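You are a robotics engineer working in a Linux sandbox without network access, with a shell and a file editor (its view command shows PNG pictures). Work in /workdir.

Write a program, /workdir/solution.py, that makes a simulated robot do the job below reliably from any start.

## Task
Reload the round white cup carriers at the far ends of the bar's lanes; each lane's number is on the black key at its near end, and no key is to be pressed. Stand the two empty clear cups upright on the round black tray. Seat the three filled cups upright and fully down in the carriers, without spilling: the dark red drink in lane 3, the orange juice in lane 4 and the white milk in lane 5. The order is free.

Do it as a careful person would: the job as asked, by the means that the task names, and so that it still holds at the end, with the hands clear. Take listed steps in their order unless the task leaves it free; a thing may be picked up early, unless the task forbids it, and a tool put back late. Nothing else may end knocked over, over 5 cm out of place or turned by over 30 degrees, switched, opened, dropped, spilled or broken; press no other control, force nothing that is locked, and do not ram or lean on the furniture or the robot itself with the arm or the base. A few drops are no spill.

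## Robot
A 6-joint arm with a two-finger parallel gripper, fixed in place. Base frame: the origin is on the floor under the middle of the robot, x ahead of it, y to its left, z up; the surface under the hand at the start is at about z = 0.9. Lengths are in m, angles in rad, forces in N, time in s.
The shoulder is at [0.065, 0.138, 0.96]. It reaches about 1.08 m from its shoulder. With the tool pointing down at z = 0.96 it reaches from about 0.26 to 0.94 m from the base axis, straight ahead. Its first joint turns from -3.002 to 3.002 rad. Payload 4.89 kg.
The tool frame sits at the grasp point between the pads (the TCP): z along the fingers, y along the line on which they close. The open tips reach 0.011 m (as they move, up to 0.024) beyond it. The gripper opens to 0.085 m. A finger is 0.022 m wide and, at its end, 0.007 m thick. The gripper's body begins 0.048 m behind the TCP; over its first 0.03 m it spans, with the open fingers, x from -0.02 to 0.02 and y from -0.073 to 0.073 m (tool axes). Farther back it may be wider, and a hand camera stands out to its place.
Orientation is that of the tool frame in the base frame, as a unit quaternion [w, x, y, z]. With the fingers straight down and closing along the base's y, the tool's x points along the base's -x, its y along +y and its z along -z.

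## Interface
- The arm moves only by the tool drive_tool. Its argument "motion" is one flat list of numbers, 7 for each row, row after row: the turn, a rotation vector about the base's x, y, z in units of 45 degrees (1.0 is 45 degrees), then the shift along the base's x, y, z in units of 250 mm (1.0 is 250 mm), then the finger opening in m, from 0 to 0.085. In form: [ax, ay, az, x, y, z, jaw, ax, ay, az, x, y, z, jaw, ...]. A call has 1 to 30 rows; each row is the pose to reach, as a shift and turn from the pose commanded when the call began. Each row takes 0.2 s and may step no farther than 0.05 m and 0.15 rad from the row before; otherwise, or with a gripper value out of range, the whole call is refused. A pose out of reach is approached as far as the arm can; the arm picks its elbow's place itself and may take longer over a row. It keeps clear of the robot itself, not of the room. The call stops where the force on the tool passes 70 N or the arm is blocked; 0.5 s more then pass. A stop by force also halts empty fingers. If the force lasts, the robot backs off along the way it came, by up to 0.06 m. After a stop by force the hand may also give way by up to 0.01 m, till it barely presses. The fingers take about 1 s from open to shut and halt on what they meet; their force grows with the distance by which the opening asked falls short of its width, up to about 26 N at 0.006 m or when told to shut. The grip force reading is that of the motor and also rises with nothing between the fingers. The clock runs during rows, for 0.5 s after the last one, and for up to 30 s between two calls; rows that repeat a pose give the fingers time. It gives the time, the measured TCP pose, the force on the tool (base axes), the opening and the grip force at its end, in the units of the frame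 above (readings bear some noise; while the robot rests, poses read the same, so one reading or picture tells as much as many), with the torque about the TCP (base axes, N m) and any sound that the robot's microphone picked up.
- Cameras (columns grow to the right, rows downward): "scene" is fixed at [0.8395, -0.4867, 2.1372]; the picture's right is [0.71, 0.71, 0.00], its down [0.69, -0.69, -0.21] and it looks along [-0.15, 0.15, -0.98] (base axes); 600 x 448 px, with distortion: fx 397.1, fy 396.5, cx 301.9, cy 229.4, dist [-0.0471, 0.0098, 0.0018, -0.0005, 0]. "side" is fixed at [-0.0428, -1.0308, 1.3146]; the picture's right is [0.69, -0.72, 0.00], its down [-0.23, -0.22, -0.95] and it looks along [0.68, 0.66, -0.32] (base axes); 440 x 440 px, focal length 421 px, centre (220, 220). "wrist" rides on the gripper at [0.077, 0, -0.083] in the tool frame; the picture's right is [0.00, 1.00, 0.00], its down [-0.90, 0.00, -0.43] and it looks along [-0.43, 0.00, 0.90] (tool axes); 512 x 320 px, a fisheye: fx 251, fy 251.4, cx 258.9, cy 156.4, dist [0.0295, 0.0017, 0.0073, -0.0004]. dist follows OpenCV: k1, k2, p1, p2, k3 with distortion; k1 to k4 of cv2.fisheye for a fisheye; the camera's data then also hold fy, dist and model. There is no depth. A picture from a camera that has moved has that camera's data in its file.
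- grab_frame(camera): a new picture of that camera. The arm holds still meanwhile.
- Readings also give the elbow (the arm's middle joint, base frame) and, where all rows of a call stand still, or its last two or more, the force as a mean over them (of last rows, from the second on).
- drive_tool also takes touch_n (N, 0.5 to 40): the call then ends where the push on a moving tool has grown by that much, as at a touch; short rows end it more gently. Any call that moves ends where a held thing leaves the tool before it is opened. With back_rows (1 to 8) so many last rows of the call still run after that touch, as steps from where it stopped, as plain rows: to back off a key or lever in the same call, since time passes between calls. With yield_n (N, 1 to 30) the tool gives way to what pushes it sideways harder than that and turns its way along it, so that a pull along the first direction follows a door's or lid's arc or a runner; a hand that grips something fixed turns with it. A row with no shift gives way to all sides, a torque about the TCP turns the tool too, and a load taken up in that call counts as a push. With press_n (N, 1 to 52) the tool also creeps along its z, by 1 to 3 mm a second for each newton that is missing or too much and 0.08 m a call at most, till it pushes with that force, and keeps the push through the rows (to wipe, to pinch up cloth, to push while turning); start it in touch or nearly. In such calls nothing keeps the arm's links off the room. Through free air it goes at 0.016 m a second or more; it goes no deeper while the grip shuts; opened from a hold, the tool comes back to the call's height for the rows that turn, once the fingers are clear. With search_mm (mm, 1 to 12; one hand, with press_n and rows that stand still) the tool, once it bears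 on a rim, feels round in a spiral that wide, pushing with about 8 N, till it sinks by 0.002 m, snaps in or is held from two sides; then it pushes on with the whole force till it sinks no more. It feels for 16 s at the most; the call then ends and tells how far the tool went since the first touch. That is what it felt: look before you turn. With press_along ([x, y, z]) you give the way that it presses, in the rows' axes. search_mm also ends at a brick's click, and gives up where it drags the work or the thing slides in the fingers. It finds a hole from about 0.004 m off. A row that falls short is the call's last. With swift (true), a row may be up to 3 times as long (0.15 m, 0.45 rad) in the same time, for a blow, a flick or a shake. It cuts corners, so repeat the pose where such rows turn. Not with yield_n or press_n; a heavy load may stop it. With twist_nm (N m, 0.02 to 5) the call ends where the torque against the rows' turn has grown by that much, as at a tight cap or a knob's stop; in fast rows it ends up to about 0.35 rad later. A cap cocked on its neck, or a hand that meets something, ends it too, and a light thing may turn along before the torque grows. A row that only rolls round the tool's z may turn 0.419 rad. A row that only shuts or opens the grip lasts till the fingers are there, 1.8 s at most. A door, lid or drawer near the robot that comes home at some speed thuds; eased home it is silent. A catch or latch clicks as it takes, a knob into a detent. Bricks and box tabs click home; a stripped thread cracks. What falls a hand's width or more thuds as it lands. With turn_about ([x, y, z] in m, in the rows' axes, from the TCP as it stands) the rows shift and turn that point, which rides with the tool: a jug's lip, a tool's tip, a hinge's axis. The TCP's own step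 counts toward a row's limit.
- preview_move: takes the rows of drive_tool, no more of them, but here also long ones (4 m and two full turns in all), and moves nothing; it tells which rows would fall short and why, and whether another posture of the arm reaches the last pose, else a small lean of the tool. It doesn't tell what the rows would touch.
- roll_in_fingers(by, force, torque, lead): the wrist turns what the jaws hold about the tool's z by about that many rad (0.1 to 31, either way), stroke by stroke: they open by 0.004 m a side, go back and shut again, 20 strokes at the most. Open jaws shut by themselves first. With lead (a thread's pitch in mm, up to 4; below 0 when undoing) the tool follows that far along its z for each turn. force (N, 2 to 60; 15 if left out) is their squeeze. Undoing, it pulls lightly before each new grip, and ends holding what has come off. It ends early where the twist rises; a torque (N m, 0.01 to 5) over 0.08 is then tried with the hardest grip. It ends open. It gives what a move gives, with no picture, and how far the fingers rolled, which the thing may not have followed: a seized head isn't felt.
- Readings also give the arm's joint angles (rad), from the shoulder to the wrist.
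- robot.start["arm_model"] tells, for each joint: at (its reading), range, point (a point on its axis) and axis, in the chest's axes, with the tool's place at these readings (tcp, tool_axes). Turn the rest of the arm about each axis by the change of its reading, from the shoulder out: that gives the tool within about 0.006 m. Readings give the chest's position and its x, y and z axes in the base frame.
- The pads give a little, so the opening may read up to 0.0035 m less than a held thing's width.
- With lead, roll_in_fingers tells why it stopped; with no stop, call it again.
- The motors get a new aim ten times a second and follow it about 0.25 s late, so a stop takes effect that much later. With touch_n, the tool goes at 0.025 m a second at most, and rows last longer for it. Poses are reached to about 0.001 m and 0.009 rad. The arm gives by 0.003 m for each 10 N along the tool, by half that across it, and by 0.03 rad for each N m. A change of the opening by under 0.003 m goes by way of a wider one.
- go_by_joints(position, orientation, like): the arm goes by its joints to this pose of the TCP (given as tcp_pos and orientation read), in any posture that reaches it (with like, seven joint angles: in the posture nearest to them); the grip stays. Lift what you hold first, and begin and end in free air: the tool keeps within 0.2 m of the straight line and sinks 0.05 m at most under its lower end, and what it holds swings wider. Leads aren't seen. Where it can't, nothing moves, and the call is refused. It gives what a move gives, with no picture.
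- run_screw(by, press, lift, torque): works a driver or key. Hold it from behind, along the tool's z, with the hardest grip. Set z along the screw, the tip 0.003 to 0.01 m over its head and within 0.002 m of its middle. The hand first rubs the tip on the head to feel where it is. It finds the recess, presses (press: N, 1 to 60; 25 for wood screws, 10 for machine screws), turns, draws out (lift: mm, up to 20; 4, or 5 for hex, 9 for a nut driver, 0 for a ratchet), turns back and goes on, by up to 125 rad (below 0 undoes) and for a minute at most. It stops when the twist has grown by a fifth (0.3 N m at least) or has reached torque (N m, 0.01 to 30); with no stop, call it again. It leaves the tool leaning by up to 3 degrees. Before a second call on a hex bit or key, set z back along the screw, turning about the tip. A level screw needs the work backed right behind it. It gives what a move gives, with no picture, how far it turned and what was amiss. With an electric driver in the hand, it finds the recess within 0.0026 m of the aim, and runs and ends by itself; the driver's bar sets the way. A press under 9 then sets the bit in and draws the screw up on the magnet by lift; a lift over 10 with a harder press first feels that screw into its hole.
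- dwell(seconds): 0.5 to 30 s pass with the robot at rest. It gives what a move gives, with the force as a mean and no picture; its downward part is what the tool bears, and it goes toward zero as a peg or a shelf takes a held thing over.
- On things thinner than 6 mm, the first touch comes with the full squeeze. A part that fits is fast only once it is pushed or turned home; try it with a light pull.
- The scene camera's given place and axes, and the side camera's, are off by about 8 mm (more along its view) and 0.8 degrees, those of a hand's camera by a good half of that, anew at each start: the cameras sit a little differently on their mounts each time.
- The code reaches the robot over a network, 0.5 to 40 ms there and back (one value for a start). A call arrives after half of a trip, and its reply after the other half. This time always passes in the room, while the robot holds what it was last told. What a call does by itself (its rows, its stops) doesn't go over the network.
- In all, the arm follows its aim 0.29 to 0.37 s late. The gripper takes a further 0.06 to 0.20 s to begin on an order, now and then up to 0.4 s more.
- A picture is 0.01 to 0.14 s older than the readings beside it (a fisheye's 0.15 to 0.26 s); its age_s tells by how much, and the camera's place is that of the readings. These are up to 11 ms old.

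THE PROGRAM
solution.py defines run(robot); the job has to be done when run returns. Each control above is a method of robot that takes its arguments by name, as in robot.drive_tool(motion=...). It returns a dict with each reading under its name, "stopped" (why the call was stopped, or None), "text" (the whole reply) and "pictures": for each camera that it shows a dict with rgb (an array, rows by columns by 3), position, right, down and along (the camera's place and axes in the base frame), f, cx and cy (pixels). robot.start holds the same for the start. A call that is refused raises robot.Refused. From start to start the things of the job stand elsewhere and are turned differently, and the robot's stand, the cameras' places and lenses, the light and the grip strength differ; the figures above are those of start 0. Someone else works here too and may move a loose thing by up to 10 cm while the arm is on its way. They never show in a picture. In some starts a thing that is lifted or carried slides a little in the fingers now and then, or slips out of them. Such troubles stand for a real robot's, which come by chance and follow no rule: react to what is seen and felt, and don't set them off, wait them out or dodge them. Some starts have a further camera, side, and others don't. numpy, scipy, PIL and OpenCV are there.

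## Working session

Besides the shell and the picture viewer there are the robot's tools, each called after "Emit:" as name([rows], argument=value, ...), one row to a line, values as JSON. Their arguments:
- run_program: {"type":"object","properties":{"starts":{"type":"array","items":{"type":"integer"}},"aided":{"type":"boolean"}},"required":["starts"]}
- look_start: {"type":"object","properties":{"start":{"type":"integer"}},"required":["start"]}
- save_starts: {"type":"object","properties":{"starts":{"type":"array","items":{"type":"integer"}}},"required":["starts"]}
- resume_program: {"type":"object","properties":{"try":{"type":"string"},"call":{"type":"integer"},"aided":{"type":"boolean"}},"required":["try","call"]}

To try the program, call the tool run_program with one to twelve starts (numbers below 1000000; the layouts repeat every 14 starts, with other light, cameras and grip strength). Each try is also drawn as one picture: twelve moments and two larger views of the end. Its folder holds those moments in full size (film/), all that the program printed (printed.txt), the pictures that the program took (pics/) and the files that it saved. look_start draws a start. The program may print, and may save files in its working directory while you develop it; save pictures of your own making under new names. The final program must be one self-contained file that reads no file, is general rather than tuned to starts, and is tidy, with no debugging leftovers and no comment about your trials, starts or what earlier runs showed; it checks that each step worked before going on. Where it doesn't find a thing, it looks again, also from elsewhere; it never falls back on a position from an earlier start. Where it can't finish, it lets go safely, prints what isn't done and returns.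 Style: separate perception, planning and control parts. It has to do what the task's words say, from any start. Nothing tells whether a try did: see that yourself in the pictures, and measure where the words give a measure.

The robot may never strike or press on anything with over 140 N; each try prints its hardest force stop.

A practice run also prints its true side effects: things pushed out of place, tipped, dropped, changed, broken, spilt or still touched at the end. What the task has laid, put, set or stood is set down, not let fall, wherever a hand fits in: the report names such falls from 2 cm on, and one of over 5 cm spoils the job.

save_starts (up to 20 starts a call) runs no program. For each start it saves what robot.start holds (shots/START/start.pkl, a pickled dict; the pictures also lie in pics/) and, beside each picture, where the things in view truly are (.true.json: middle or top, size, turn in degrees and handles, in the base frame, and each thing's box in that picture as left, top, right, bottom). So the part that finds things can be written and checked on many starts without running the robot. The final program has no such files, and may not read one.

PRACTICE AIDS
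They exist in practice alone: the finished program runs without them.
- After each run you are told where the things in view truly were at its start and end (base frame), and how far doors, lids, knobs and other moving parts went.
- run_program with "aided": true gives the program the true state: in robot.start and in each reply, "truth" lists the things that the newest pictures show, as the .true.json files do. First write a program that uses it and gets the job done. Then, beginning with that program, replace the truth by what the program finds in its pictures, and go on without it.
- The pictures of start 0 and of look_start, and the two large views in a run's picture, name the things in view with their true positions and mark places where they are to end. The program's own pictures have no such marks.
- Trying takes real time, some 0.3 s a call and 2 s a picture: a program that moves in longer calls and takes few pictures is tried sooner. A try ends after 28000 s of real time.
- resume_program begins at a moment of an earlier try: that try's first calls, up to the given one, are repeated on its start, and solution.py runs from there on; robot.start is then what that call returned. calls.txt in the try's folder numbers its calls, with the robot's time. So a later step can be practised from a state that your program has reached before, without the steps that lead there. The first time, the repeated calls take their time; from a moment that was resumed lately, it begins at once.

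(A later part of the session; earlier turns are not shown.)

```bash
cd /workdir; cat src/c_things.py
```

```text
# ------------------------------------------------------------------ perception: things

CUP_RIM = Ring(0.0815, 0.0395, 0.0035, "clear")
CUP_STEP = Ring(0.067, 0.0358, 0.0012, "clear")
CUP_BASE = Ring(0.003, 0.0265, 0.0012, "clear")
CARRIER_LIP = Ring(0.010, 0.0387, 0.002, "bright")
CARRIER_FLOOR = Ring(0.0, 0.0295, 0.002, "edge")
TRAY_RIM = Ring(0.018, 0.175, 0.009, "dark")
KEY_CAP = Ring(0.0, 0.015, 0.011, "dark")
SEAT_Z, TRAY_Z, KEY_Z = COUNTER_Z - 0.004, COUNTER_Z + 0.004, COUNTER_Z + 0.007
WALL_RADIUS, WALL_SLOPE = 0.0268, 0.1
LYING_MIDDLE, LYING_RADIUS, LYING_RISE = 0.041, 0.033, 0.123  # along the axis, over the ground; the axis' slope
CUP_WIDTH = 0.0738  # the opening at which the pads begin to dent a cup
CUP_CLEAR = 0.22  # the least score of a fit

DIGIT_STROKES = {  # on a grid 4 wide and 8 high, from the top left
    1: [0.5, 1, 2.3, 0, 2.3, 8],
    2: [0, 1, 1.5, 0, 3, 0.2, 3.8, 1.8, 3.3, 3.6, 0, 8, 4, 8],
    3: [0, 0.5, 2, 0, 3.6, 1, 3.5, 2.8, 1.4, 3.8, 3.4, 4.4, 4, 6, 3.2, 7.6, 1.8, 8, 0, 7.4],
    4: [3.1, 8, 3.1, 0, -0.2, 5.8, 4.4, 5.8],
    5: [3.6, 0, 0.5, 0, 0.3, 3.4, 2.2, 3.1, 3.7, 4.2, 3.9, 6.2, 3, 7.7, 1.6, 8, 0, 7.4],
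    6: [3.6, 0.3, 2, 0, 0.5, 1.5, 0, 5, 0.7, 7.5, 2.2, 8, 3.8, 6.8, 3.8, 4.4, 2.2, 3.2, 0.2, 4.4],
    7: [0, 0, 4, 0, 1.4, 8],
    8: [2, 3.8, 0.4, 2.6, 0.4, 0.9, 2, 0, 3.6, 0.9, 3.6, 2.6, 0, 5.2, 0.2, 7.2, 2, 8, 3.8, 7.2, 4, 5.2, 2, 3.8],
    9: [0.4, 7.7, 2, 8, 3.5, 6.5, 4, 3, 3.3, 0.5, 1.8, 0, 0.2, 1.2, 0.2, 3.6, 1.8, 4.8, 3.8, 3.6],
}


@dataclass(frozen=True, eq=False)
class Cup:
    """A cup: the middle of its foot, its axis toward the mouth, its drink, the drink's level
    and whether it sits in a carrier."""
    foot: np.ndarray
    axis: np.ndarray = field(default_factory=UP.copy)
    drink: str = None
    level: float = None
    seated: bool = False

    @property
    def lean(self):
        return np.arccos(np.clip(self.axis[2], -1, 1))

    @property
    def lying(self):
        return self.lean > rad(45)

    @property
    def rings(self):
        return CUP_RIM, CUP_STEP, drink_top(self.level) if self.level else CUP_BASE

    def moved(self, shift, lean):
        """The cup with its mouth shifted and its axis swung by these vectors (or by each of several)."""
        axis = unit(self.axis + lean)
        return replace(self, foot=self.point(0.075) + shift - 0.075 * axis, axis=axis)

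    def point(self, height):
        return self.foot + height * self.axis

    def carried(self, start, end):
        """Where the cup is once the tool that holds it has gone from one pose to another."""
        turn = end.axes @ start.axes.T
        return replace(self, foot=end.p + turn @ (self.foot - start.p), axis=turn @ self.axis, seated=False)


def drink_top(level):
    return Ring(level, WALL_RADIUS + WALL_SLOPE * level - 0.0006, 0.0, "edge", WALL_SLOPE)


def level_grid(centre, half, cell):
    """Points of a level square round the centre; columns run along x and rows along y."""
    ticks = np.arange(-round(half / cell), round(half / cell) + 1) * cell
    return centre + np.stack([*np.meshgrid(ticks, ticks), np.zeros((len(ticks), len(ticks)))], -1)


def peaks(evidence, grid, least, spacing=0.07, count=12):
    """The places of a map's local maxima, best first."""
    evidence, found = evidence.copy(), []
    while evidence.max() > least and len(found) < count:
        found.append(grid[np.unravel_index(evidence.argmax(), evidence.shape)])
        evidence[gap(grid, found[-1]) < spacing] = 0
    return found


def fused_map(views, grid, ring):
    """The views' mean evidence for a ring, over that of the texture round it. Nearer and
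    fuller sights count for more."""
    cell = gap(grid[0, 0], grid[0, 1])
    slack = np.ones((2 * round(0.003 / cell) + 1,) * 2)
    total, weights = np.zeros((2, *grid.shape[:2]))
    for view in views:
        near = gap(grid, view.origin) < 0.5 + ring.radius
        part = np.ix_(near.any(1), near.any(0))
        if min(grid[part].shape[:2]) < 2:
            continue
        evidence, seen = view.ring_map(ring, grid[part])
        evidence -= cv2.GaussianBlur(evidence, (0, 0), max(0.25 * ring.radius, 2 * ring.width) / cell)
        weight = seen ** 2 * (0.4 / np.linalg.norm(grid[part] - view.origin, axis=-1)) ** 4
        total[part] += weight * cv2.dilate(evidence.clip(0), slack)
        weights[part] += weight
    return total / (weights + 0.05)


def cup_spots(views, around, reach, count=12):
    """Likely feet of upright cups, best first."""
    grid = level_grid(at_height(around, COUNTER_Z), reach + 0.05, 0.002 if reach > 0.3 else 0.0015)
    rim, drink = fused_map(views, grid, CUP_RIM), fused_map(views, grid, drink_top(0.064))
    return peaks((rim + np.sqrt(rim * drink)) * (gap(grid, around) < reach), grid, 0.1, count=count)


def cup_score(views, cup, dent=0.0):
    weights = (0.5, 0.5, 0.25 if cup.level else 0.5)
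    return sum(weight * view.ring_score(ring, cup.foot, cup.axis, dent * (ring is not CUP_BASE))
               for view in views for weight, ring in zip(weights, cup.rings)) / len(views)


def fit_cup(views, cup, reach, depth, dent=0.0):
    """The cup shifted to where it fits the views best, and its score. It may be off by reach
    across the last view and by depth along it."""
    last, mouth = views[-1], cup.point(CUP_STEP.height)
    closing = last.pose.axes[:, 1]
    ways = np.array([unit(np.cross(closing, UP)), closing, unit(mouth - last.origin)])
    cell = max(1.3 * last.pixel_size(mouth), 0.0008)

    def score(x):
        shifted = replace(cup, foot=cup.foot + x @ ways)
        if cup.level:
            fit = cup_score(views, shifted, dent)
        else:
            fit = np.mean([view.ring_score(ring, shifted.foot, cup.axis, dent) for view in views for ring in cup.rings[:2]], 0)
        return fit - 0.03 * np.linalg.norm(x / [reach, reach, depth], axis=-1)

    x, _ = maximise(score, np.zeros(3), [reach, reach, depth], [cell, cell, 0.002])
    cup = replace(cup, foot=cup.foot + x @ ways)
    return cup, cup_score(views, cup, dent)


def polish(views, cup, dent):
    """The cup's pose that lays its rings on the lines traced near them in the views, to a
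    fraction of a pixel, and the support for it."""
    turns = spokes(cup.axis, 4)[:2]
    spreads = np.array([0.1, 0.1, 0.1, 0.5, 0.5, 0.002, 0.004, 0.05])  # shift, lean, level, dents of wall and drink

    def posed(x):
        return replace(cup.moved(x[:3], x[3:5] @ turns), level=cup.level and cup.level + x[5])

    def lines(x):
        now, wall = posed(x), dent + x[6]
        return [(view, ring, *view.ring_line(ring, now.foot, now.axis, part)) for view in views
                for ring, part in zip(now.rings, (wall, wall, wall + x[7] if cup.level else 0))]

    x = np.zeros(8)
    for reach in (4, 3, 2.5):
        start = lines(x)
        traces = [view.trace(ring, uv, normal, view.pixel_size(cup.point(0.075)), reach) for view, ring, uv, normal in start]
        offsets, weights = np.reshape(traces, (len(views), 3, 2, -1)).transpose(2, 0, 1, 3)
        uv, normal = np.reshape([line[2:] for line in start], (len(views), 3, 2, -1, 2)).transpose(2, 0, 1, 3, 4)
        if cup.level:  # the step can't be told from a drink's edge close by
            weights[:, 1] *= by_arcs(((uv[:, 1] - uv[:, 2]) * normal[:, 1]).sum(-1)) + offsets[:, 1] - offsets[:, 2] > 4.5

        def misses(x):
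            return by_arcs(((np.reshape([line[2] for line in lines(x)], uv.shape) - uv) * normal).sum(-1)) - offsets

        x = least_squares(lambda x: np.r_[(weights * misses(x)).ravel(), 0.3 * x / spreads], x, loss="cauchy", f_scale=0.5,
                          x_scale=spreads.clip(0, 0.02), max_nfev=20).x
    return replace(posed(x), level=cup.level), np.mean(weights * np.exp(-misses(x) ** 2))


def fit_leaning(views, cup, pitches, rolls=(0,), dent=0.0):
    """The pose and score of a cup whose mouth is known to within a few millimetres and that
    may be turned by about one of these pitches (about the closing line) and rolls."""
    closing = views[-1].pose.axes[:, 1]
    leans = [np.tan(pitch) * unit(np.cross(cup.axis, closing)) + np.tan(roll) * closing for pitch in pitches for roll in rolls]
    fits = [polish(views, fit_cup(views, cup.moved(0, lean), 0.003, 0.002, dent)[0], dent) for lean in leans]
    cup, _ = max(fits, key=lambda fit: fit[1])
    return cup, cup_score(views, cup, dent)


def inside(view, cup):
    """The red and the blue of what shows in an upright cup, against white, and how mottled it is."""
    pixels = view.rgb.reshape(-1, 3)
    white = np.median(pixels[pixels.sum(1) >= np.percentile(pixels.sum(1), 70)], 0)
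    disc = cup.point(0.064) + np.linspace(0.004, 0.024, 6)[:, None, None] * spokes(UP, 24)
    colours = pick(view.rgb, view.project(disc)).reshape(-1, 3) / white
    red, _, blue = np.median(colours, 0)
    low, middle, high = np.percentile(colours.mean(1), [20, 50, 80])
    return red, blue, (high - low) / max(middle, 0.01)


def with_drink(view, cup):
    """The upright cup with the drink that its colour tells of. Milk is bright and even,
    where an empty cup shows what lies under it."""
    empty, (red, blue, mottle) = replace(cup, drink=None, level=None), inside(view, cup)
    levels = np.arange(0.05, 0.074, 0.0005)
    tops = [view.ring_score(drink_top(level), cup.foot, cup.axis) for level in levels]
    if blue < 0.66 * red:
        drink = "orange juice" if red > 0.55 else "red drink"
    elif red - mottle > 0.63 and max(tops) > 0.2 and cup_score([view], empty) > mottle + 0.03:
        drink = "milk"
    else:
        return empty
    return replace(cup, drink=drink, level=levels[np.argmax(tops)])


def sureness(view, cup):
    """The score of a fitted upright cup, with credit for sitting in a carrier, where its
    rings show faintly but an empty cup mottles the carrier's smooth inside."""
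    score = cup_score([view], cup)
    if not cup.seated:
        return score
    if cup.drink:
        return score + 0.04
    return score + 0.085 + 0.5 * np.clip(inside(view, cup)[2] - 0.2, -0.1, 0.1)


def upright_cups(view, around, reach, seats, expected=()):
    """The upright cups that one near view shows round a place: in the carriers, where cups
    are expected, or elsewhere."""
    likely = [cup for cup in [*(Cup(seat, seated=True) for seat in seats), *expected] if gap(cup.foot, around) < reach]
    others = [Cup(foot) for foot in cup_spots([view], around, reach, count=4)
              if all(gap(foot, seat) > 0.06 for seat in seats)]
    fits = []
    for guess in likely + others:
        cup = with_drink(view, fit_cup([view], guess, 0.006, 0.004)[0])
        cup, _ = fit_cup([view], cup, 0.003, 0.002)
        if view.shows(cup.point(CUP_RIM.height)):
            fits.append((sureness(view, cup), cup))
    cups = [cup for score, cup in sorted(fits, key=lambda fit: -fit[0]) if score > CUP_CLEAR]
    return [cup for i, cup in enumerate(cups) if all(gap(cup.foot, other.foot) > 0.06 for other in cups[:i])]


def fit_carrier(view, seat, reach):
    """The middle of a carrier's floor, and the score of its lip."""
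    def score(shift):
        foot = seat + shift @ np.eye(3)[:2]
        return view.ring_score(CARRIER_LIP, foot, UP) + 0.3 * view.ring_score(CARRIER_FLOOR, foot, UP)

    shift, _ = maximise(score, np.zeros(2), [reach, reach], [0.001, 0.001])
    return seat + [*shift, 0], view.ring_score(CARRIER_LIP, seat + [*shift, 0], UP)


def carrier_spots(views, key, forward):
    """Likely places of the carrier at the far end of the lane that begins at this key."""
    grid = level_grid(at_height(key + 0.65 * forward, SEAT_Z), 0.3, 0.002)
    in_lane = (np.abs((grid - key) @ np.cross(UP, forward)) < 0.12) & ((grid - key) @ forward > 0.4)
    return peaks(fused_map(views, grid, CARRIER_LIP) * in_lane, grid, 0.02, count=3)


def find_tray(views, around, reach):
    """The middle of the tray's floor, or None."""
    grid = level_grid(at_height(around, COUNTER_Z), reach + 0.25, 0.005)
    found = peaks(fused_map(views, grid, TRAY_RIM) * (gap(grid, around) < reach), grid, 0.17, count=1)
    return at_height(found[0], TRAY_Z) if found else None


def key_row(views, around, reach):
    """The black keys, which stand in one row along the bar, clearest first."""
    grid = level_grid(at_height(around, KEY_Z), reach, 0.002)
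    evidence = fused_map(views, grid, KEY_CAP)
    spots = peaks(evidence, grid, 0.25)
    rows = [[p for p in spots if abs((p - a) @ np.cross(unit(b - a), UP)) < 0.015]
            for a, b in itertools.combinations(spots[:4], 2)]
    return max(rows, key=lambda row: sum(evidence[gap(grid, p) < 0.001].max() - 0.25 for p in row), default=[])


def digit_scores(view, key, forward):
    """How well each digit matches the one on this key; forward is the digit's up."""
    cell = 0.00025
    ticks = np.arange(-80, 81)[:, None] * cell
    patch = pick(view.rgb.mean(2), view.project(key - ticks[:, None] * forward + ticks * np.cross(forward, UP)))
    scores = {}
    for digit, strokes in DIGIT_STROKES.items():
        mark = np.zeros((48, 40), np.float32)
        cv2.polylines(mark, [np.int32(np.reshape(strokes, (-1, 2)) * [4.5, 4] + [11, 8])], False, 1.0, 5)
        mark = cv2.GaussianBlur(mark, (0, 0), 0.7 * view.pixel_size(key) / cell)
        scores[digit] = cv2.matchTemplate(patch, mark, cv2.TM_CCOEFF_NORMED).max()
    return scores


def number_keys(readings, forward):
    """Lane number to key, from (key, digit scores) pairs; numbers run on along the row."""
    if len(readings) < 2:
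        return {}
    places = np.array([key @ np.cross(UP, forward) for key, _ in readings])
    steps = np.round((places - places.min()) / np.diff(np.sort(places)).min()).astype(int)
    numbers = max((first + sign * steps for first in DIGIT_STROKES for sign in (1, -1)),
                  key=lambda numbers: sum(scores.get(n, 0) for n, (_, scores) in zip(numbers, readings)))
    return {int(n): key for n, (key, _) in zip(numbers, readings)}


def counter_edge(view, key, forward):
    """A point of the counter's near edge, where the shade first drops behind this key."""
    line = at_height(key, COUNTER_Z) - np.arange(0.022, 0.1, 0.001)[:, None] * forward
    band = line + np.linspace(-0.06, 0.06, 13)[:, None, None] * np.cross(UP, forward)
    shade = pick(view.shade, view.project(band))
    drop = ((shade[:, :-4] - shade[:, 4:]).clip(0, 0.15) * view.shows(band[:, 4:])).mean(0)
    return line[4 + np.argmax(drop > 0.6 * drop.max())]


def lying_pose(x, tray):
    """Feet and axes of lying cups, from their middles' x and y and their mouths' azimuth."""
    ground = np.where(gap(x, tray) < TRAY_RIM.radius, TRAY_Z, COUNTER_Z)
    axis = unit(heading(x[..., 2]) + LYING_RISE * UP)
    return np.stack([x[..., 0], x[..., 1], ground + LYING_RADIUS], -1) - LYING_MIDDLE * axis, axis


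def cup_sides(view, foot, axis, count):
    """Points on the two sides of cups' outlines, and the way across the outlines."""
    heights = np.linspace(0.006, 0.06, count)[:, None]
    across = unit(np.cross(axis, foot - view.origin))[..., None, :]
    middle, radius = foot[..., None, :] + heights * axis[..., None, :], WALL_RADIUS + WALL_SLOPE * heights
    return np.concatenate([middle + radius * across, middle - radius * across], -2), across


def outline_score(view, foot, axis):
    """Evidence for empty cups seen from any side."""
    points, across = cup_sides(view, foot, axis, 4 * SECTORS)
    uv, pixel = view.project(points), view.pixel_size(foot.reshape(-1, 3).mean(0))
    sides = view.band_score(CUP_STEP, uv, unit(view.project(points + 0.001 * across) - uv), pixel)
    return np.mean([sides, *(view.ring_score(ring, foot, axis) for ring in (CUP_RIM, CUP_STEP, CUP_BASE))], 0)


def fit_lying(views, cup, reach):
    """The lying cup's pose that fits the views best, and its score."""
    middle, across = cup.point(LYING_MIDDLE), unit(np.cross(UP, cup.axis))

    def posed(x):
        axis = unit(cup.axis + x[..., 3:4] * across + x[..., 4:] * UP)
        return middle + x[..., :3] - LYING_MIDDLE * axis, axis

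    def score(x):
        return np.mean([outline_score(view, *posed(x)) for view in views], 0) - np.abs(x) @ [0, 0, 12, 0, 0.3]

    x, best = maximise(score, np.zeros(5), [reach, reach, 0, 20 * reach, 0], [0.0015, 0.0015, 0.002, 0.05, 0.05])
    return Cup(*posed(x)), best


def lying_cup(view, around, reach, tray):
    """The cup that lies on its side near a place, or None."""
    grid = level_grid(around, reach, 0.005)
    grid = grid[(gap(grid, around) < reach) & view.shows(at_height(around, TRAY_Z + LYING_RADIUS) + (grid - around))]
    lines, guesses = view.thin_lines(CUP_STEP, round(0.003 / view.pixel_size(around))), []
    for azimuth in rad(np.arange(0, 360, 9)):
        places = np.c_[grid[:, :2], np.full(len(grid), azimuth)]
        foot, axis = lying_pose(places, tray)
        rings = [(foot + ring.height * axis)[:, None] + ring.radius * spokes(axis, 20) for ring in (CUP_RIM, CUP_BASE)]
        evidence = 1.0
        for line in rings + np.split(cup_sides(view, foot, axis, 7)[0], 2, 1):
            uv = view.project(line)
            du, dv = np.moveaxis(np.diff(uv, axis=1), -1, 0)
            u, v = np.moveaxis(((uv[:, 1:] + uv[:, :-1]) / 2).round().astype(int), -1, 0)
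            way = np.round(np.arctan2(dv, du) * 6 / np.pi).astype(int) % 6
            evidence *= 0.1 + lines[way, v.clip(0, lines.shape[1] - 1), u.clip(0, lines.shape[2] - 1)].mean(1)
        guesses += [(evidence[i], places[i]) for i in np.argsort(-evidence)[:1]]
    guesses.sort(key=lambda guess: -guess[0])
    fits = [fit_lying([view], Cup(*lying_pose(place, tray)), 0.0045) for _, place in guesses[:8]]
    cup, score = max(fits, key=lambda fit: fit[1], default=(None, 0))
    return cup if score > CUP_CLEAR else None
```

Emit:
run_program(starts=[30,31,32,33,34,35,36,37,38,39,40,41])

```text
start 30: the program ran to its end; ended at 439 s after 209 calls; force stops 0; side effects: none; picture: runs/034_start30/film.png
truly, at the start (base frame, m): plastic cup middle [1.005, 0.12, 0.937], turned -90.0 degrees; round tray middle [0.45, -0.57, 0.912], turned -90.0 degrees; plastic cup middle [1.012, -0.15, 0.937], turned -90.0 degrees; cup of red drink middle [0.69, -0.445, 0.941], turned 104.0 degrees; third lane cup seat top [0.995, 0.376, 0.896], turned -90.0 degrees; plastic cup middle [0.748, -0.599, 0.941], turned 41.0 degrees; fourth lane cup seat top [1.005, 0.12, 0.896], turned -90.0 degrees; plastic cup middle [0.969, -0.48, 0.941], turned -46.0 degrees; fifth lane cup seat top [1.012, -0.15, 0.896], turned -90.0 degrees; fourth lane key middle [0.345, 0.055, 0.904], slid to -0.0 (shut 0.0, open 0.003); fifth lane key middle [0.345, -0.235, 0.904], slid to -0.0 (shut 0.0, open 0.003)
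truly, at the end (base frame, m): plastic cup middle [0.379, -0.589, 0.945], turned -159.0 degrees; round tray middle [0.45, -0.57, 0.912], turned -90.0 degrees; plastic cup middle [0.483, -0.512, 0.945], turned -132.0 degrees; cup of red drink middle [0.994, 0.376, 0.937], turned 161.0 degrees; third lane cup seat top [0.995, 0.376, 0.896], turned -90.0 degrees; plastic cup middle [1.004, 0.12, 0.937], turned 89.0 degrees; fourth lane cup seat top [1.005, 0.12, 0.896], turned -90.0 degrees; plastic cup middle [1.011, -0.15, 0.937], turned -27.0 degrees; fifth lane cup seat top [1.012, -0.15, 0.896], turned -90.0 degrees; fifth lane key middle [0.345, -0.235, 0.904], slid to -0.0 (shut 0.0, open 0.003)
truly, parts that move: fourth lane key slides from 0 (shut) to 3 (open) mm: -0 at the start, -0 to -0 on the way, -0 at the end; fifth lane key slides from 0 (shut) to 3 (open) mm: -0 at the start, -0 to -0 on the way, -0 at the end; third lane key slides from 0 (shut) to 3 (open) mm: -0 at the start, -0 to -0 on the way, -0 at the end; second lane key slides from 0 (shut) to 3 (open) mm: -0 at the start, -0 to -0 on the way, -0 at the end; third cup carrier slides from 0 (shut) to 591 (open) mm: 0 at the start, 0 to 0 on the way, 0 at the end; fourth cup carrier slides from 0 (shut) to 599 (open) mm: 0 at the start, 0 to 0 on the way, 0 at the end; fifth cup carrier slides from 0 (shut) to 605 (open) mm: 0 at the start, 0 to 0 on the way, 0 at the end; second cup carrier slides from 0 (shut) to 609 (open) mm: 0 at the start, 0 to 0 on the way, 0 at the end
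All cups are in place.

start 31: the program ran to its end; ended at 567 s after 258 calls; force stops 0; side effects: none; picture: runs/034_start31/film.png
truly, at the start (base frame, m): plastic cup middle [1.005, 0.22, 0.937], turned -90.0 degrees; round tray middle [0.462, -0.624, 0.912], turned -21.0 degrees; plastic cup middle [1.012, -0.05, 0.937], turned -90.0 degrees; cup of red drink middle [0.577, -0.27, 0.941], turned 102.0 degrees; third lane cup seat top [0.995, 0.476, 0.896], turned -90.0 degrees; plastic cup middle [0.883, -0.515, 0.941], turned -14.0 degrees; fourth lane cup seat top [1.005, 0.22, 0.896], turned -90.0 degrees; plastic cup middle [0.924, -0.304, 0.941], turned 158.0 degrees; fifth lane cup seat top [1.012, -0.05, 0.896], turned -90.0 degrees; fourth lane key middle [0.345, 0.155, 0.904], slid to -0.0 (shut 0.0, open 0.003)
truly, at the end (base frame, m): plastic cup middle [0.488, -0.562, 0.945], turned -46.0 degrees; round tray middle [0.462, -0.624, 0.912], turned -21.0 degrees; plastic cup middle [0.398, -0.643, 0.945], turned -146.0 degrees; cup of red drink middle [0.993, 0.478, 0.937], turned 162.0 degrees; third lane cup seat top [0.995, 0.476, 0.896], turned -90.0 degrees; plastic cup middle [1.004, 0.221, 0.937], turned 32.0 degrees; fourth lane cup seat top [1.005, 0.22, 0.896], turned -90.0 degrees; plastic cup middle [1.012, -0.049, 0.937], turned 173.0 degrees; fifth lane cup seat top [1.012, -0.05, 0.896], turned -90.0 degrees
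truly, parts that move: fourth lane key slides from 0 (shut) to 3 (open) mm: -0 at the start, -0 to -0 on the way, -0 at the end; third lane key slides from 0 (shut) to 3 (open) mm: -0 at the start, -0 to -0 on the way, -0 at the end; third cup carrier slides from 0 (shut) to 591 (open) mm: 0 at the start, 0 to 0 on the way, 0 at the end; fourth cup carrier slides from 0 (shut) to 599 (open) mm: 0 at the start, 0 to 0 on the way, 0 at the end; fifth cup carrier slides from 0 (shut) to 605 (open) mm: 0 at the start, 0 to 0 on the way, 0 at the end; fifth lane key slides from 0 (shut) to 3 (open) mm: -0 at the start, -0 to -0 on the way, -0 at the end; second lane key slides from 0 (shut) to 3 (open) mm: -0 at the start, -0 to -0 on the way, -0 at the end; second cup carrier slides from 0 (shut) to 609 (open) mm: 0 at the start, 0 to 0 on the way, 0 at the end
second empty cup: a cup slipped out of the fingers
All cups are in place.

start 32: the program ran to its end; ended at 997 s after 446 calls; force stops 0; side effects: cup spare tipped; picture: runs/034_start32/film.png
truly, at the start (base frame, m): plastic cup middle [1.005, 0.22, 0.937], turned -90.0 degrees; round tray middle [0.49, -0.573, 0.912], turned 77.0 degrees; plastic cup middle [1.012, -0.05, 0.937], turned -90.0 degrees; cup of red drink middle [0.553, -0.277, 0.941], turned 33.0 degrees; third lane cup seat top [0.995, 0.476, 0.896], turned -90.0 degrees; plastic cup middle [0.912, -0.528, 0.941], turned 16.0 degrees; fourth lane cup seat top [1.005, 0.22, 0.896], turned -90.0 degrees; plastic cup middle [0.943, -0.409, 0.941], turned 14.0 degrees; fifth lane cup seat top [1.012, -0.05, 0.896], turned -90.0 degrees; fifth lane key middle [0.345, -0.135, 0.904], slid to -0.0 (shut 0.0, open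 0.003); bar power switch middle [0.308, -0.41, 0.756], turned to 90.0 degrees (shut 0.0, open 90.0)
truly, at the end (base frame, m): plastic cup middle [0.433, -0.608, 0.945], turned -159.0 degrees; round tray middle [0.49, -0.573, 0.912], turned 77.0 degrees; plastic cup middle [0.847, -0.467, 0.933], turned -116.0 degrees; cup of red drink middle [0.995, 0.475, 0.937], turned 88.0 degrees; third lane cup seat top [0.995, 0.476, 0.896], turned -90.0 degrees; plastic cup middle [1.004, 0.221, 0.937], turned 57.0 degrees; fourth lane cup seat top [1.005, 0.22, 0.896], turned -90.0 degrees; plastic cup middle [1.012, -0.05, 0.937], turned 41.0 degrees; fifth lane cup seat top [1.012, -0.05, 0.896], turned -90.0 degrees; fifth lane key middle [0.345, -0.135, 0.904], slid to -0.0 (shut 0.0, open 0.003)
truly, parts that move: fifth lane key slides from 0 (shut) to 3 (open) mm: -0 at the start, -0 to -0 on the way, -0 at the end; bar power switch turns from 0 (shut) to 90 (open) degrees: 90 at the start, 90 to 90 on the way, 90 at the end; fourth lane key slides from 0 (shut) to 3 (open) mm: -0 at the start, -0 to -0 on the way, -0 at the end; third lane key slides from 0 (shut) to 3 (open) mm: -0 at the start, -0 to -0 on the way, -0 at the end; third cup carrier slides from 0 (shut) to 591 (open) mm: 0 at the start, 0 to 0 on the way, 0 at the end; fourth cup carrier slides from 0 (shut) to 599 (open) mm: 0 at the start, 0 to 0 on the way, 0 at the end; fifth cup carrier slides from 0 (shut) to 605 (open) mm: 0 at the start, 0 to 0 on the way, 0 at the end; second lane key slides from 0 (shut) to 3 (open) mm: -0 at the start, -0 to -0 on the way, -0 at the end
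first empty cup: a cup slipped out of the fingers
first empty cup: it was not found again
Not done: first empty cup

start 33: the program ran to its end; ended at 436 s after 212 calls; force stops 0; side effects: none; picture: runs/034_start33/film.png
truly, at the start (base frame, m): plastic cup middle [1.005, 0.22, 0.937], turned -90.0 degrees; round tray middle [0.46, -0.654, 0.912], turned 71.0 degrees; plastic cup middle [1.012, -0.05, 0.937], turned -90.0 degrees; cup of red drink middle [0.988, -0.376, 0.941], turned -35.0 degrees; third lane cup seat top [0.995, 0.476, 0.896], turned -90.0 degrees; plastic cup middle [0.783, -0.582, 0.941], turned -129.0 degrees; fourth lane cup seat top [1.005, 0.22, 0.896], turned -90.0 degrees; plastic cup middle [0.862, -0.379, 0.941], turned 84.0 degrees; fifth lane cup seat top [1.012, -0.05, 0.896], turned -90.0 degrees; fifth lane key middle [0.345, -0.135, 0.904], slid to -0.0 (shut 0.0, open 0.003)
truly, at the end (base frame, m): plastic cup middle [0.517, -0.62, 0.945], turned -157.0 degrees; round tray middle [0.46, -0.654, 0.912], turned 71.0 degrees; plastic cup middle [0.393, -0.678, 0.945], turned -151.0 degrees; cup of red drink middle [0.993, 0.474, 0.937], turned 14.0 degrees; third lane cup seat top [0.995, 0.476, 0.896], turned -90.0 degrees; plastic cup middle [1.004, 0.219, 0.937], turned -77.0 degrees; fourth lane cup seat top [1.005, 0.22, 0.896], turned -90.0 degrees; plastic cup middle [1.011, -0.048, 0.937], turned 106.0 degrees; fifth lane cup seat top [1.012, -0.05, 0.896], turned -90.0 degrees; bar power switch middle [0.308, -0.41, 0.756], turned to 90.0 degrees (shut 0.0, open 90.0)
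truly, parts that move: fifth lane key slides from 0 (shut) to 3 (open) mm: -0 at the start, -0 to -0 on the way, -0 at the end; fourth lane key slides from 0 (shut) to 3 (open) mm: -0 at the start, -0 to -0 on the way, -0 at the end; third lane key slides from 0 (shut) to 3 (open) mm: -0 at the start, -0 to -0 on the way, -0 at the end; third cup carrier slides from 0 (shut) to 591 (open) mm: 0 at the start, 0 to 0 on the way, 0 at the end; fourth cup carrier slides from 0 (shut) to 599 (open) mm: 0 at the start, 0 to 0 on the way, 0 at the end; fifth cup carrier slides from 0 (shut) to 605 (open) mm: 0 at the start, 0 to 0 on the way, 0 at the end; bar power switch turns from 0 (shut) to 90 (open) degrees: 90 at the start, 90 to 90 on the way, 90 at the end; second cup carrier slides from 0 (shut) to 609 (open) mm: 0 at the start, 0 to 0 on the way, 0 at the end
All cups are in place.

start 34: the program ran to its end; ended at 434 s after 213 calls; force stops 0; side effects: none; picture: runs/034_start34/film.png
truly, at the start (base frame, m): plastic cup middle [1.005, 0.22, 0.937], turned -90.0 degrees; round tray middle [0.44, -0.435, 0.912], turned 173.0 degrees; plastic cup middle [1.012, -0.05, 0.937], turned -90.0 degrees; cup of red drink middle [0.904, -0.47, 0.941], turned -85.0 degrees; third lane cup seat top [0.995, 0.476, 0.896], turned -90.0 degrees; plastic cup middle [0.729, -0.497, 0.941], turned 135.0 degrees; fourth lane cup seat top [1.005, 0.22, 0.896], turned -90.0 degrees; plastic cup middle [0.879, -0.331, 0.941], turned 22.0 degrees; fifth lane cup seat top [1.012, -0.05, 0.896], turned -90.0 degrees; fifth lane key middle [0.345, -0.135, 0.904], slid to -0.0 (shut 0.0, open 0.003)
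truly, at the end (base frame, m): plastic cup middle [0.501, -0.396, 0.945], turned -146.0 degrees; round tray middle [0.44, -0.435, 0.912], turned 173.0 degrees; plastic cup middle [0.389, -0.495, 0.945], turned -143.0 degrees; cup of red drink middle [0.995, 0.477, 0.937], turned -29.0 degrees; third lane cup seat top [0.995, 0.476, 0.896], turned -90.0 degrees; plastic cup middle [1.004, 0.22, 0.937], turned -174.0 degrees; fourth lane cup seat top [1.005, 0.22, 0.896], turned -90.0 degrees; plastic cup middle [1.012, -0.049, 0.937], turned 40.0 degrees; fifth lane cup seat top [1.012, -0.05, 0.896], turned -90.0 degrees; fifth lane key middle [0.345, -0.135, 0.904], slid to -0.0 (shut 0.0, open 0.003)
truly, parts that move: fifth lane key slides from 0 (shut) to 3 (open) mm: -0 at the start, -0 to -0 on the way, -0 at the end; fourth lane key slides from 0 (shut) to 3 (open) mm: -0 at the start, -0 to -0 on the way, -0 at the end; third lane key slides from 0 (shut) to 3 (open) mm: -0 at the start, -0 to -0 on the way, -0 at the end; third cup carrier slides from 0 (shut) to 591 (open) mm: 0 at the start, 0 to 0 on the way, 0 at the end; fourth cup carrier slides from 0 (shut) to 599 (open) mm: 0 at the start, 0 to 0 on the way, 0 at the end; fifth cup carrier slides from 0 (shut) to 605 (open) mm: 0 at the start, 0 to 0 on the way, 0 at the end; second lane key slides from 0 (shut) to 3 (open) mm: -0 at the start, -0 to -0 on the way, -0 at the end; second cup carrier slides from 0 (shut) to 609 (open) mm: 0 at the start, 0 to 0 on the way, 0 at the end
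All cups are in place.

start 35: the program ran to its end; ended at 422 s after 205 calls; force stops 0; side effects: none; picture: runs/034_start35/film.png
truly, at the start (base frame, m): plastic cup middle [1.005, 0.02, 0.937], turned -90.0 degrees; round tray middle [0.475, -0.564, 0.912], turned -19.0 degrees; plastic cup middle [1.012, -0.25, 0.937], turned -90.0 degrees; cup of red drink middle [0.75, -0.423, 0.941], turned -90.0 degrees; third lane cup seat top [0.995, 0.276, 0.896], turned -90.0 degrees; plastic cup middle [0.768, -0.69, 0.941], turned 21.0 degrees; fourth lane cup seat top [1.005, 0.02, 0.896], turned -90.0 degrees; plastic cup middle [0.938, -0.483, 0.941], turned 47.0 degrees; fifth lane cup seat top [1.012, -0.25, 0.896], turned -90.0 degrees; fifth lane key middle [0.345, -0.335, 0.904], slid to -0.0 (shut 0.0, open 0.003); fourth lane key middle [0.345, -0.045, 0.904], slid to -0.0 (shut 0.0, open 0.003)
truly, at the end (base frame, m): plastic cup middle [0.404, -0.579, 0.945], turned -151.0 degrees; round tray middle [0.475, -0.564, 0.912], turned -19.0 degrees; plastic cup middle [0.514, -0.507, 0.945], turned -123.0 degrees; cup of red drink middle [0.994, 0.276, 0.937], turned -41.0 degrees; third lane cup seat top [0.995, 0.276, 0.896], turned -90.0 degrees; plastic cup middle [1.005, 0.02, 0.937], turned 67.0 degrees; fourth lane cup seat top [1.005, 0.02, 0.896], turned -90.0 degrees; plastic cup middle [1.012, -0.25, 0.937], turned 62.0 degrees; fifth lane cup seat top [1.012, -0.25, 0.896], turned -90.0 degrees; fifth lane key middle [0.345, -0.335, 0.904], slid to -0.0 (shut 0.0, open 0.003)
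truly, parts that move: fifth lane key slides from 0 (shut) to 3 (open) mm: -0 at the start, -0 to -0 on the way, -0 at the end; fourth lane key slides from 0 (shut) to 3 (open) mm: -0 at the start, -0 to -0 on the way, -0 at the end; third lane key slides from 0 (shut) to 3 (open) mm: -0 at the start, -0 to -0 on the way, -0 at the end; second lane key slides from 0 (shut) to 3 (open) mm: -0 at the start, -0 to -0 on the way, -0 at the end; third cup carrier slides from 0 (shut) to 591 (open) mm: 0 at the start, 0 to 0 on the way, 0 at the end; fourth cup carrier slides from 0 (shut) to 599 (open) mm: 0 at the start, 0 to 0 on the way, 0 at the end; fifth cup carrier slides from 0 (shut) to 605 (open) mm: 0 at the start, 0 to 0 on the way, 0 at the end; second cup carrier slides from 0 (shut) to 609 (open) mm: 0 at the start, 0 to 0 on the way, 0 at the end
All cups are in place.

start 36: the program ran to its end; ended at 462 s after 225 calls; force stops 0; side effects: none; picture: runs/034_start36/film.png
truly, at the start (base frame, m): plastic cup middle [1.005, 0.07, 0.937], turned -90.0 degrees; round tray middle [0.463, -0.819, 0.912], turned -103.0 degrees; plastic cup middle [1.012, -0.2, 0.937], turned -90.0 degrees; cup of red drink middle [0.56, -0.457, 0.941], turned -81.0 degrees; third lane cup seat top [0.995, 0.326, 0.896], turned -90.0 degrees; plastic cup middle [0.865, -0.539, 0.941], turned 94.0 degrees; fourth lane cup seat top [1.005, 0.07, 0.896], turned -90.0 degrees; plastic cup middle [0.95, -0.427, 0.941], turned 39.0 degrees; fifth lane cup seat top [1.012, -0.2, 0.896], turned -90.0 degrees; fifth lane key middle [0.345, -0.285, 0.904], slid to -0.0 (shut 0.0, open 0.003)
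truly, at the end (base frame, m): plastic cup middle [0.52, -0.779, 0.945], turned -154.0 degrees; round tray middle [0.463, -0.819, 0.912], turned -103.0 degrees; plastic cup middle [0.389, -0.809, 0.945], turned -147.0 degrees; cup of red drink middle [0.993, 0.326, 0.937], turned -20.0 degrees; third lane cup seat top [0.995, 0.326, 0.896], turned -90.0 degrees; plastic cup middle [1.004, 0.07, 0.937], turned 132.0 degrees; fourth lane cup seat top [1.005, 0.07, 0.896], turned -90.0 degrees; plastic cup middle [1.012, -0.199, 0.937], turned 53.0 degrees; fifth lane cup seat top [1.012, -0.2, 0.896], turned -90.0 degrees
truly, parts that move: fifth lane key slides from 0 (shut) to 3 (open) mm: -0 at the start, -0 to -0 on the way, -0 at the end; third lane key slides from 0 (shut) to 3 (open) mm: -0 at the start, -0 to -0 on the way, -0 at the end; fourth lane key slides from 0 (shut) to 3 (open) mm: -0 at the start, -0 to -0 on the way, -0 at the end; second lane key slides from 0 (shut) to 3 (open) mm: -0 at the start, -0 to -0 on the way, -0 at the end; third cup carrier slides from 0 (shut) to 591 (open) mm: 0 at the start, 0 to 0 on the way, 0 at the end; fourth cup carrier slides from 0 (shut) to 599 (open) mm: 0 at the start, 0 to 0 on the way, 0 at the end; fifth cup carrier slides from 0 (shut) to 605 (open) mm: 0 at the start, 0 to 0 on the way, 0 at the end; second cup carrier slides from 0 (shut) to 609 (open) mm: 0 at the start, 0 to 0 on the way, 0 at the end
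All cups are in place.

start 37: the program ran to its end; ended at 445 s after 214 calls; force stops 0; side effects: none; picture: runs/034_start37/film.png
truly, at the start (base frame, m): plastic cup middle [0.955, 0.27, 0.937], turned -90.0 degrees; round tray middle [0.46, -0.226, 0.912], turned 176.0 degrees; plastic cup middle [0.962, 0.0, 0.937], turned -90.0 degrees; cup of red drink middle [0.809, -0.273, 0.941], turned 167.0 degrees; third lane cup seat top [0.945, 0.526, 0.896], turned -90.0 degrees; plastic cup middle [0.727, -0.442, 0.941], turned 170.0 degrees; fourth lane cup seat top [0.955, 0.27, 0.896], turned -90.0 degrees; plastic cup middle [0.937, -0.362, 0.941], turned 61.0 degrees; fifth lane cup seat top [0.962, 0.0, 0.896], turned -90.0 degrees; fourth lane key middle [0.295, 0.205, 0.904], slid to -0.0 (shut 0.0, open 0.003); fifth lane key middle [0.295, -0.085, 0.904], slid to -0.0 (shut 0.0, open 0.003)
truly, at the end (base frame, m): plastic cup middle [0.497, -0.325, 0.945], turned -144.0 degrees; round tray middle [0.46, -0.226, 0.912], turned 176.0 degrees; plastic cup middle [0.56, -0.199, 0.945], turned -112.0 degrees; cup of red drink middle [0.946, 0.528, 0.937], turned -143.0 degrees; third lane cup seat top [0.945, 0.526, 0.896], turned -90.0 degrees; plastic cup middle [0.956, 0.27, 0.937], turned -141.0 degrees; fourth lane cup seat top [0.955, 0.27, 0.896], turned -90.0 degrees; plastic cup middle [0.962, 0.002, 0.937], turned 83.0 degrees; fifth lane cup seat top [0.962, 0.0, 0.896], turned -90.0 degrees; fifth lane key middle [0.295, -0.085, 0.904], slid to -0.0 (shut 0.0, open 0.003)
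truly, parts that move: fourth lane key slides from 0 (shut) to 3 (open) mm: -0 at the start, -0 to -0 on the way, -0 at the end; fifth lane key slides from 0 (shut) to 3 (open) mm: -0 at the start, -0 to -0 on the way, -0 at the end; third lane key slides from 0 (shut) to 3 (open) mm: -0 at the start, -0 to -0 on the way, -0 at the end; fourth cup carrier slides from 0 (shut) to 599 (open) mm: 0 at the start, 0 to 0 on the way, 0 at the end; third cup carrier slides from 0 (shut) to 591 (open) mm: 0 at the start, 0 to 0 on the way, 0 at the end; fifth cup carrier slides from 0 (shut) to 605 (open) mm: 0 at the start, 0 to 0 on the way, 0 at the end; second lane key slides from 0 (shut) to 3 (open) mm: -0 at the start, -0 to -0 on the way, -0 at the end; second cup carrier slides from 0 (shut) to 609 (open) mm: 0 at the start, 0 to 0 on the way, 0 at the end
All cups are in place.

start 38: the program ran to its end; ended at 460 s after 217 calls; force stops 0; side effects: none; picture: runs/034_start38/film.png
truly, at the start (base frame, m): plastic cup middle [1.005, 0.22, 0.937], turned -90.0 degrees; round tray middle [0.515, -0.772, 0.912], turned -180.0 degrees; plastic cup middle [1.012, -0.05, 0.937], turned -90.0 degrees; cup of red drink middle [0.88, -0.293, 0.941], turned 48.0 degrees; third lane cup seat top [0.995, 0.476, 0.896], turned -90.0 degrees; plastic cup middle [0.828, -0.588, 0.941], turned 177.0 degrees; fourth lane cup seat top [1.005, 0.22, 0.896], turned -90.0 degrees; plastic cup middle [0.876, -0.437, 0.941], turned 87.0 degrees; fifth lane cup seat top [1.012, -0.05, 0.896], turned -90.0 degrees; fifth lane key middle [0.345, -0.135, 0.904], slid to -0.0 (shut 0.0, open 0.003)
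truly, at the end (base frame, m): plastic cup middle [0.562, -0.73, 0.945], turned -155.0 degrees; round tray middle [0.515, -0.772, 0.912], turned -180.0 degrees; plastic cup middle [0.45, -0.792, 0.945], turned -149.0 degrees; cup of red drink middle [0.993, 0.476, 0.937], turned 96.0 degrees; third lane cup seat top [0.995, 0.476, 0.896], turned -90.0 degrees; plastic cup middle [1.005, 0.221, 0.937], turned -134.0 degrees; fourth lane cup seat top [1.005, 0.22, 0.896], turned -90.0 degrees; plastic cup middle [1.011, -0.049, 0.937], turned 112.0 degrees; fifth lane cup seat top [1.012, -0.05, 0.896], turned -90.0 degrees; bar power switch middle [0.308, -0.41, 0.756], turned to 90.0 degrees (shut 0.0, open 90.0)
truly, parts that move: fifth lane key slides from 0 (shut) to 3 (open) mm: -0 at the start, -0 to -0 on the way, -0 at the end; fourth lane key slides from 0 (shut) to 3 (open) mm: -0 at the start, -0 to -0 on the way, -0 at the end; third lane key slides from 0 (shut) to 3 (open) mm: -0 at the start, -0 to -0 on the way, -0 at the end; third cup carrier slides from 0 (shut) to 591 (open) mm: 0 at the start, 0 to 0 on the way, 0 at the end; fourth cup carrier slides from 0 (shut) to 599 (open) mm: 0 at the start, 0 to 0 on the way, 0 at the end; fifth cup carrier slides from 0 (shut) to 605 (open) mm: 0 at the start, 0 to 0 on the way, 0 at the end; bar power switch turns from 0 (shut) to 90 (open) degrees: 90 at the start, 90 to 90 on the way, 90 at the end; second lane key slides from 0 (shut) to 3 (open) mm: -0 at the start, -0 to -0 on the way, -0 at the end
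All cups are in place.

start 39: the program ran to its end; ended at 468 s after 213 calls; force stops 0; side effects: none; picture: runs/034_start39/film.png
truly, at the start (base frame, m): plastic cup middle [1.005, 0.22, 0.937], turned -90.0 degrees; round tray middle [0.468, -0.35, 0.912], turned -4.0 degrees; plastic cup middle [1.012, -0.05, 0.937], turned -90.0 degrees; cup of red drink middle [0.75, -0.18, 0.941], turned -90.0 degrees; third lane cup seat top [0.995, 0.476, 0.896], turned -90.0 degrees; plastic cup middle [0.855, -0.48, 0.941], turned 118.0 degrees; fourth lane cup seat top [1.005, 0.22, 0.896], turned -90.0 degrees; plastic cup middle [0.94, -0.305, 0.941], turned 91.0 degrees; fifth lane cup seat top [1.012, -0.05, 0.896], turned -90.0 degrees; fifth lane key middle [0.345, -0.135, 0.904], slid to -0.0 (shut 0.0, open 0.003)
truly, at the end (base frame, m): plastic cup middle [0.565, -0.313, 0.945], turned -129.0 degrees; round tray middle [0.468, -0.35, 0.912], turned -4.0 degrees; plastic cup middle [0.463, -0.444, 0.945], turned -133.0 degrees; cup of red drink middle [0.993, 0.477, 0.937], turned -43.0 degrees; third lane cup seat top [0.995, 0.476, 0.896], turned -90.0 degrees; plastic cup middle [1.004, 0.221, 0.937], turned 160.0 degrees; fourth lane cup seat top [1.005, 0.22, 0.896], turned -90.0 degrees; plastic cup middle [1.011, -0.05, 0.937], turned 107.0 degrees; fifth lane cup seat top [1.012, -0.05, 0.896], turned -90.0 degrees; fifth lane key middle [0.345, -0.135, 0.904], slid to -0.0 (shut 0.0, open 0.003)
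truly, parts that move: fifth lane key slides from 0 (shut) to 3 (open) mm: -0 at the start, -0 to -0 on the way, -0 at the end; fourth lane key slides from 0 (shut) to 3 (open) mm: -0 at the start, -0 to -0 on the way, -0 at the end; third lane key slides from 0 (shut) to 3 (open) mm: -0 at the start, -0 to -0 on the way, -0 at the end; third cup carrier slides from 0 (shut) to 591 (open) mm: 0 at the start, 0 to 0 on the way, 0 at the end; fourth cup carrier slides from 0 (shut) to 599 (open) mm: 0 at the start, 0 to 0 on the way, 0 at the end; fifth cup carrier slides from 0 (shut) to 605 (open) mm: 0 at the start, 0 to 0 on the way, 0 at the end; second lane key slides from 0 (shut) to 3 (open) mm: -0 at the start, -0 to -0 on the way, -0 at the end; second cup carrier slides from 0 (shut) to 609 (open) mm: 0 at the start, 0 to 0 on the way, 0 at the end
All cups are in place.

start 40: the program ran to its end; ended at 423 s after 206 calls; force stops 0; side effects: none; picture: runs/034_start40/film.png
truly, at the start (base frame, m): plastic cup middle [1.005, 0.22, 0.937], turned -90.0 degrees; round tray middle [0.436, -0.435, 0.912], turned -6.0 degrees; plastic cup middle [1.012, -0.05, 0.937], turned -90.0 degrees; cup of red drink middle [0.804, -0.279, 0.941], turned 85.0 degrees; third lane cup seat top [0.995, 0.476, 0.896], turned -90.0 degrees; plastic cup middle [0.932, -0.437, 0.941], turned -17.0 degrees; fourth lane cup seat top [1.005, 0.22, 0.896], turned -90.0 degrees; plastic cup middle [0.98, -0.304, 0.941], turned -99.0 degrees; fifth lane cup seat top [1.012, -0.05, 0.896], turned -90.0 degrees; fourth lane key middle [0.345, 0.155, 0.904], slid to -0.0 (shut 0.0, open 0.003); third lane key middle [0.345, 0.439, 0.904], slid to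 -0.0 (shut 0.0, open 0.003)
truly, at the end (base frame, m): plastic cup middle [0.497, -0.4, 0.945], turned -145.0 degrees; round tray middle [0.436, -0.435, 0.912], turned -6.0 degrees; plastic cup middle [0.407, -0.496, 0.945], turned -142.0 degrees; cup of red drink middle [0.994, 0.476, 0.937], turned 134.0 degrees; third lane cup seat top [0.995, 0.476, 0.896], turned -90.0 degrees; plastic cup middle [1.005, 0.22, 0.937], turned 22.0 degrees; fourth lane cup seat top [1.005, 0.22, 0.896], turned -90.0 degrees; plastic cup middle [1.012, -0.051, 0.937], turned -84.0 degrees; fifth lane cup seat top [1.012, -0.05, 0.896], turned -90.0 degrees; bar power switch middle [0.308, -0.41, 0.756], turned to 90.0 degrees (shut 0.0, open 90.0); fifth lane key middle [0.345, -0.135, 0.904], slid to -0.0 (shut 0.0, open 0.003)
truly, parts that move: fourth lane key slides from 0 (shut) to 3 (open) mm: -0 at the start, -0 to -0 on the way, -0 at the end; third lane key slides from 0 (shut) to 3 (open) mm: -0 at the start, -0 to -0 on the way, -0 at the end; third cup carrier slides from 0 (shut) to 591 (open) mm: 0 at the start, 0 to 0 on the way, 0 at the end; fourth cup carrier slides from 0 (shut) to 599 (open) mm: 0 at the start, 0 to 0 on the way, 0 at the end; fifth cup carrier slides from 0 (shut) to 605 (open) mm: 0 at the start, 0 to 0 on the way, 0 at the end; fifth lane key slides from 0 (shut) to 3 (open) mm: -0 at the start, -0 to -0 on the way, -0 at the end; bar power switch turns from 0 (shut) to 90 (open) degrees: 90 at the start, 90 to 90 on the way, 90 at the end; second lane key slides from 0 (shut) to 3 (open) mm: -0 at the start, -0 to -0 on the way, -0 at the end
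All cups are in place.

start 41: the program ran to its end; ended at 442 s after 216 calls; force stops 0; side effects: none; picture: runs/034_start41/film.png
truly, at the start (base frame, m): plastic cup middle [1.005, 0.22, 0.937], turned -90.0 degrees; round tray middle [0.437, -0.562, 0.912], turned 90.0 degrees; plastic cup middle [1.012, -0.05, 0.937], turned -90.0 degrees; cup of red drink middle [0.689, -0.401, 0.941], turned -129.0 degrees; third lane cup seat top [0.995, 0.476, 0.896], turned -90.0 degrees; plastic cup middle [0.769, -0.562, 0.941], turned 82.0 degrees; fourth lane cup seat top [1.005, 0.22, 0.896], turned -90.0 degrees; plastic cup middle [0.979, -0.388, 0.941], turned 111.0 degrees; fifth lane cup seat top [1.012, -0.05, 0.896], turned -90.0 degrees; fifth lane key middle [0.345, -0.135, 0.904], slid to -0.0 (shut 0.0, open 0.003); fourth lane key middle [0.345, 0.155, 0.904], slid to -0.0 (shut 0.0, open 0.003)
truly, at the end (base frame, m): plastic cup middle [0.468, -0.507, 0.945], turned -155.0 degrees; round tray middle [0.437, -0.562, 0.912], turned 90.0 degrees; plastic cup middle [0.38, -0.594, 0.945], turned -149.0 degrees; cup of red drink middle [0.994, 0.475, 0.937], turned -70.0 degrees; third lane cup seat top [0.995, 0.476, 0.896], turned -90.0 degrees; plastic cup middle [1.003, 0.22, 0.937], turned 135.0 degrees; fourth lane cup seat top [1.005, 0.22, 0.896], turned -90.0 degrees; plastic cup middle [1.012, -0.049, 0.937], turned 131.0 degrees; fifth lane cup seat top [1.012, -0.05, 0.896], turned -90.0 degrees; bar power switch middle [0.308, -0.41, 0.756], turned to 90.0 degrees (shut 0.0, open 90.0); fifth lane key middle [0.345, -0.135, 0.904], slid to -0.0 (shut 0.0, open 0.003)
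truly, parts that move: fifth lane key slides from 0 (shut) to 3 (open) mm: -0 at the start, -0 to -0 on the way, -0 at the end; fourth lane key slides from 0 (shut) to 3 (open) mm: -0 at the start, -0 to -0 on the way, -0 at the end; third lane key slides from 0 (shut) to 3 (open) mm: -0 at the start, -0 to -0 on the way, -0 at the end; fourth cup carrier slides from 0 (shut) to 599 (open) mm: 0 at the start, 0 to 0 on the way, 0 at the end; fifth cup carrier slides from 0 (shut) to 605 (open) mm: 0 at the start, 0 to 0 on the way, 0 at the end; bar power switch turns from 0 (shut) to 90 (open) degrees: 90 at the start, 90 to 90 on the way, 90 at the end; second lane key slides from 0 (shut) to 3 (open) mm: -0 at the start, -0 to -0 on the way, -0 at the end; third cup carrier slides from 0 (shut) to 591 (open) mm: 0 at the start, 0 to 0 on the way, 0 at the end
All cups are in place.
```

```bash
cd /workdir; d=runs/034_start32; ls $d/pics | grep -c png; grep -n -i "left the tool" $d/calls.txt | cut -c1-300; head -3 $d/calls.txt | cut -c1-300; ls $d/pics | head -5; cat $d/pics/$(ls $d/pics | grep json | sed -n 10p) | head -c 700; ls dev
```

```text
169
1 1.9 s drive_tool
2 8.1 s drive_tool
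3 10.4 s drive_tool
000_scene.json
000_scene.png
000_side.json
000_side.png
000_wrist.json
{"position": [0.5232, -0.0036, 1.306], "right": [-0.0016, -1.0, -0.0034], "down": [-0.9955, 0.0013, 0.0947], "along": [-0.0947, 0.0035, -0.9955], "f": 251.0, "cx": 258.9, "cy": 156.4, "fy": 251.4, "dist": [0.0295, 0.0017, 0.0073, -0.0004], "model": "fisheye", "age_s": 0.159}aided1.py
ba.py
build.sh
cam.py
cases.pkl
core.py
data.py
exp1.py
feat.pkl
feel.py
fing.py
grips.sh
hand.pkl
head1.py
ims.py
jaw2.py
jawcurve.py
jawhead.py
jawsee.py
kin.py
lib.py
mkexp.py
mkset.py
mounts.pkl
mounts2.pkl
near.pkl
obs.pkl
polar.py
sheet.py
sol_032.py
sol_033_final.py
survey_exp.py
t1.py
t10.py
t11.py
t12.py
t13.py
t14.py
t15.py
t16.py
t17.py
t18.py
t19.py
t2.py
t20.py
t21.py
t22.py
t23.py
t24.py
t25.py
t26.py
t27.py
t28.py
t29.py
t3.py
t30.py
t31.py
t32.py
t33.py
t34.py
t35.py
t36.py
t37.py
t38.py
t39.py
t4.py
t40.py
t41.py
t42.py
t43.py
t44.py
t45.py
t5.py
t6.py
t7.py
t8.py
t9.py
tail.py
```

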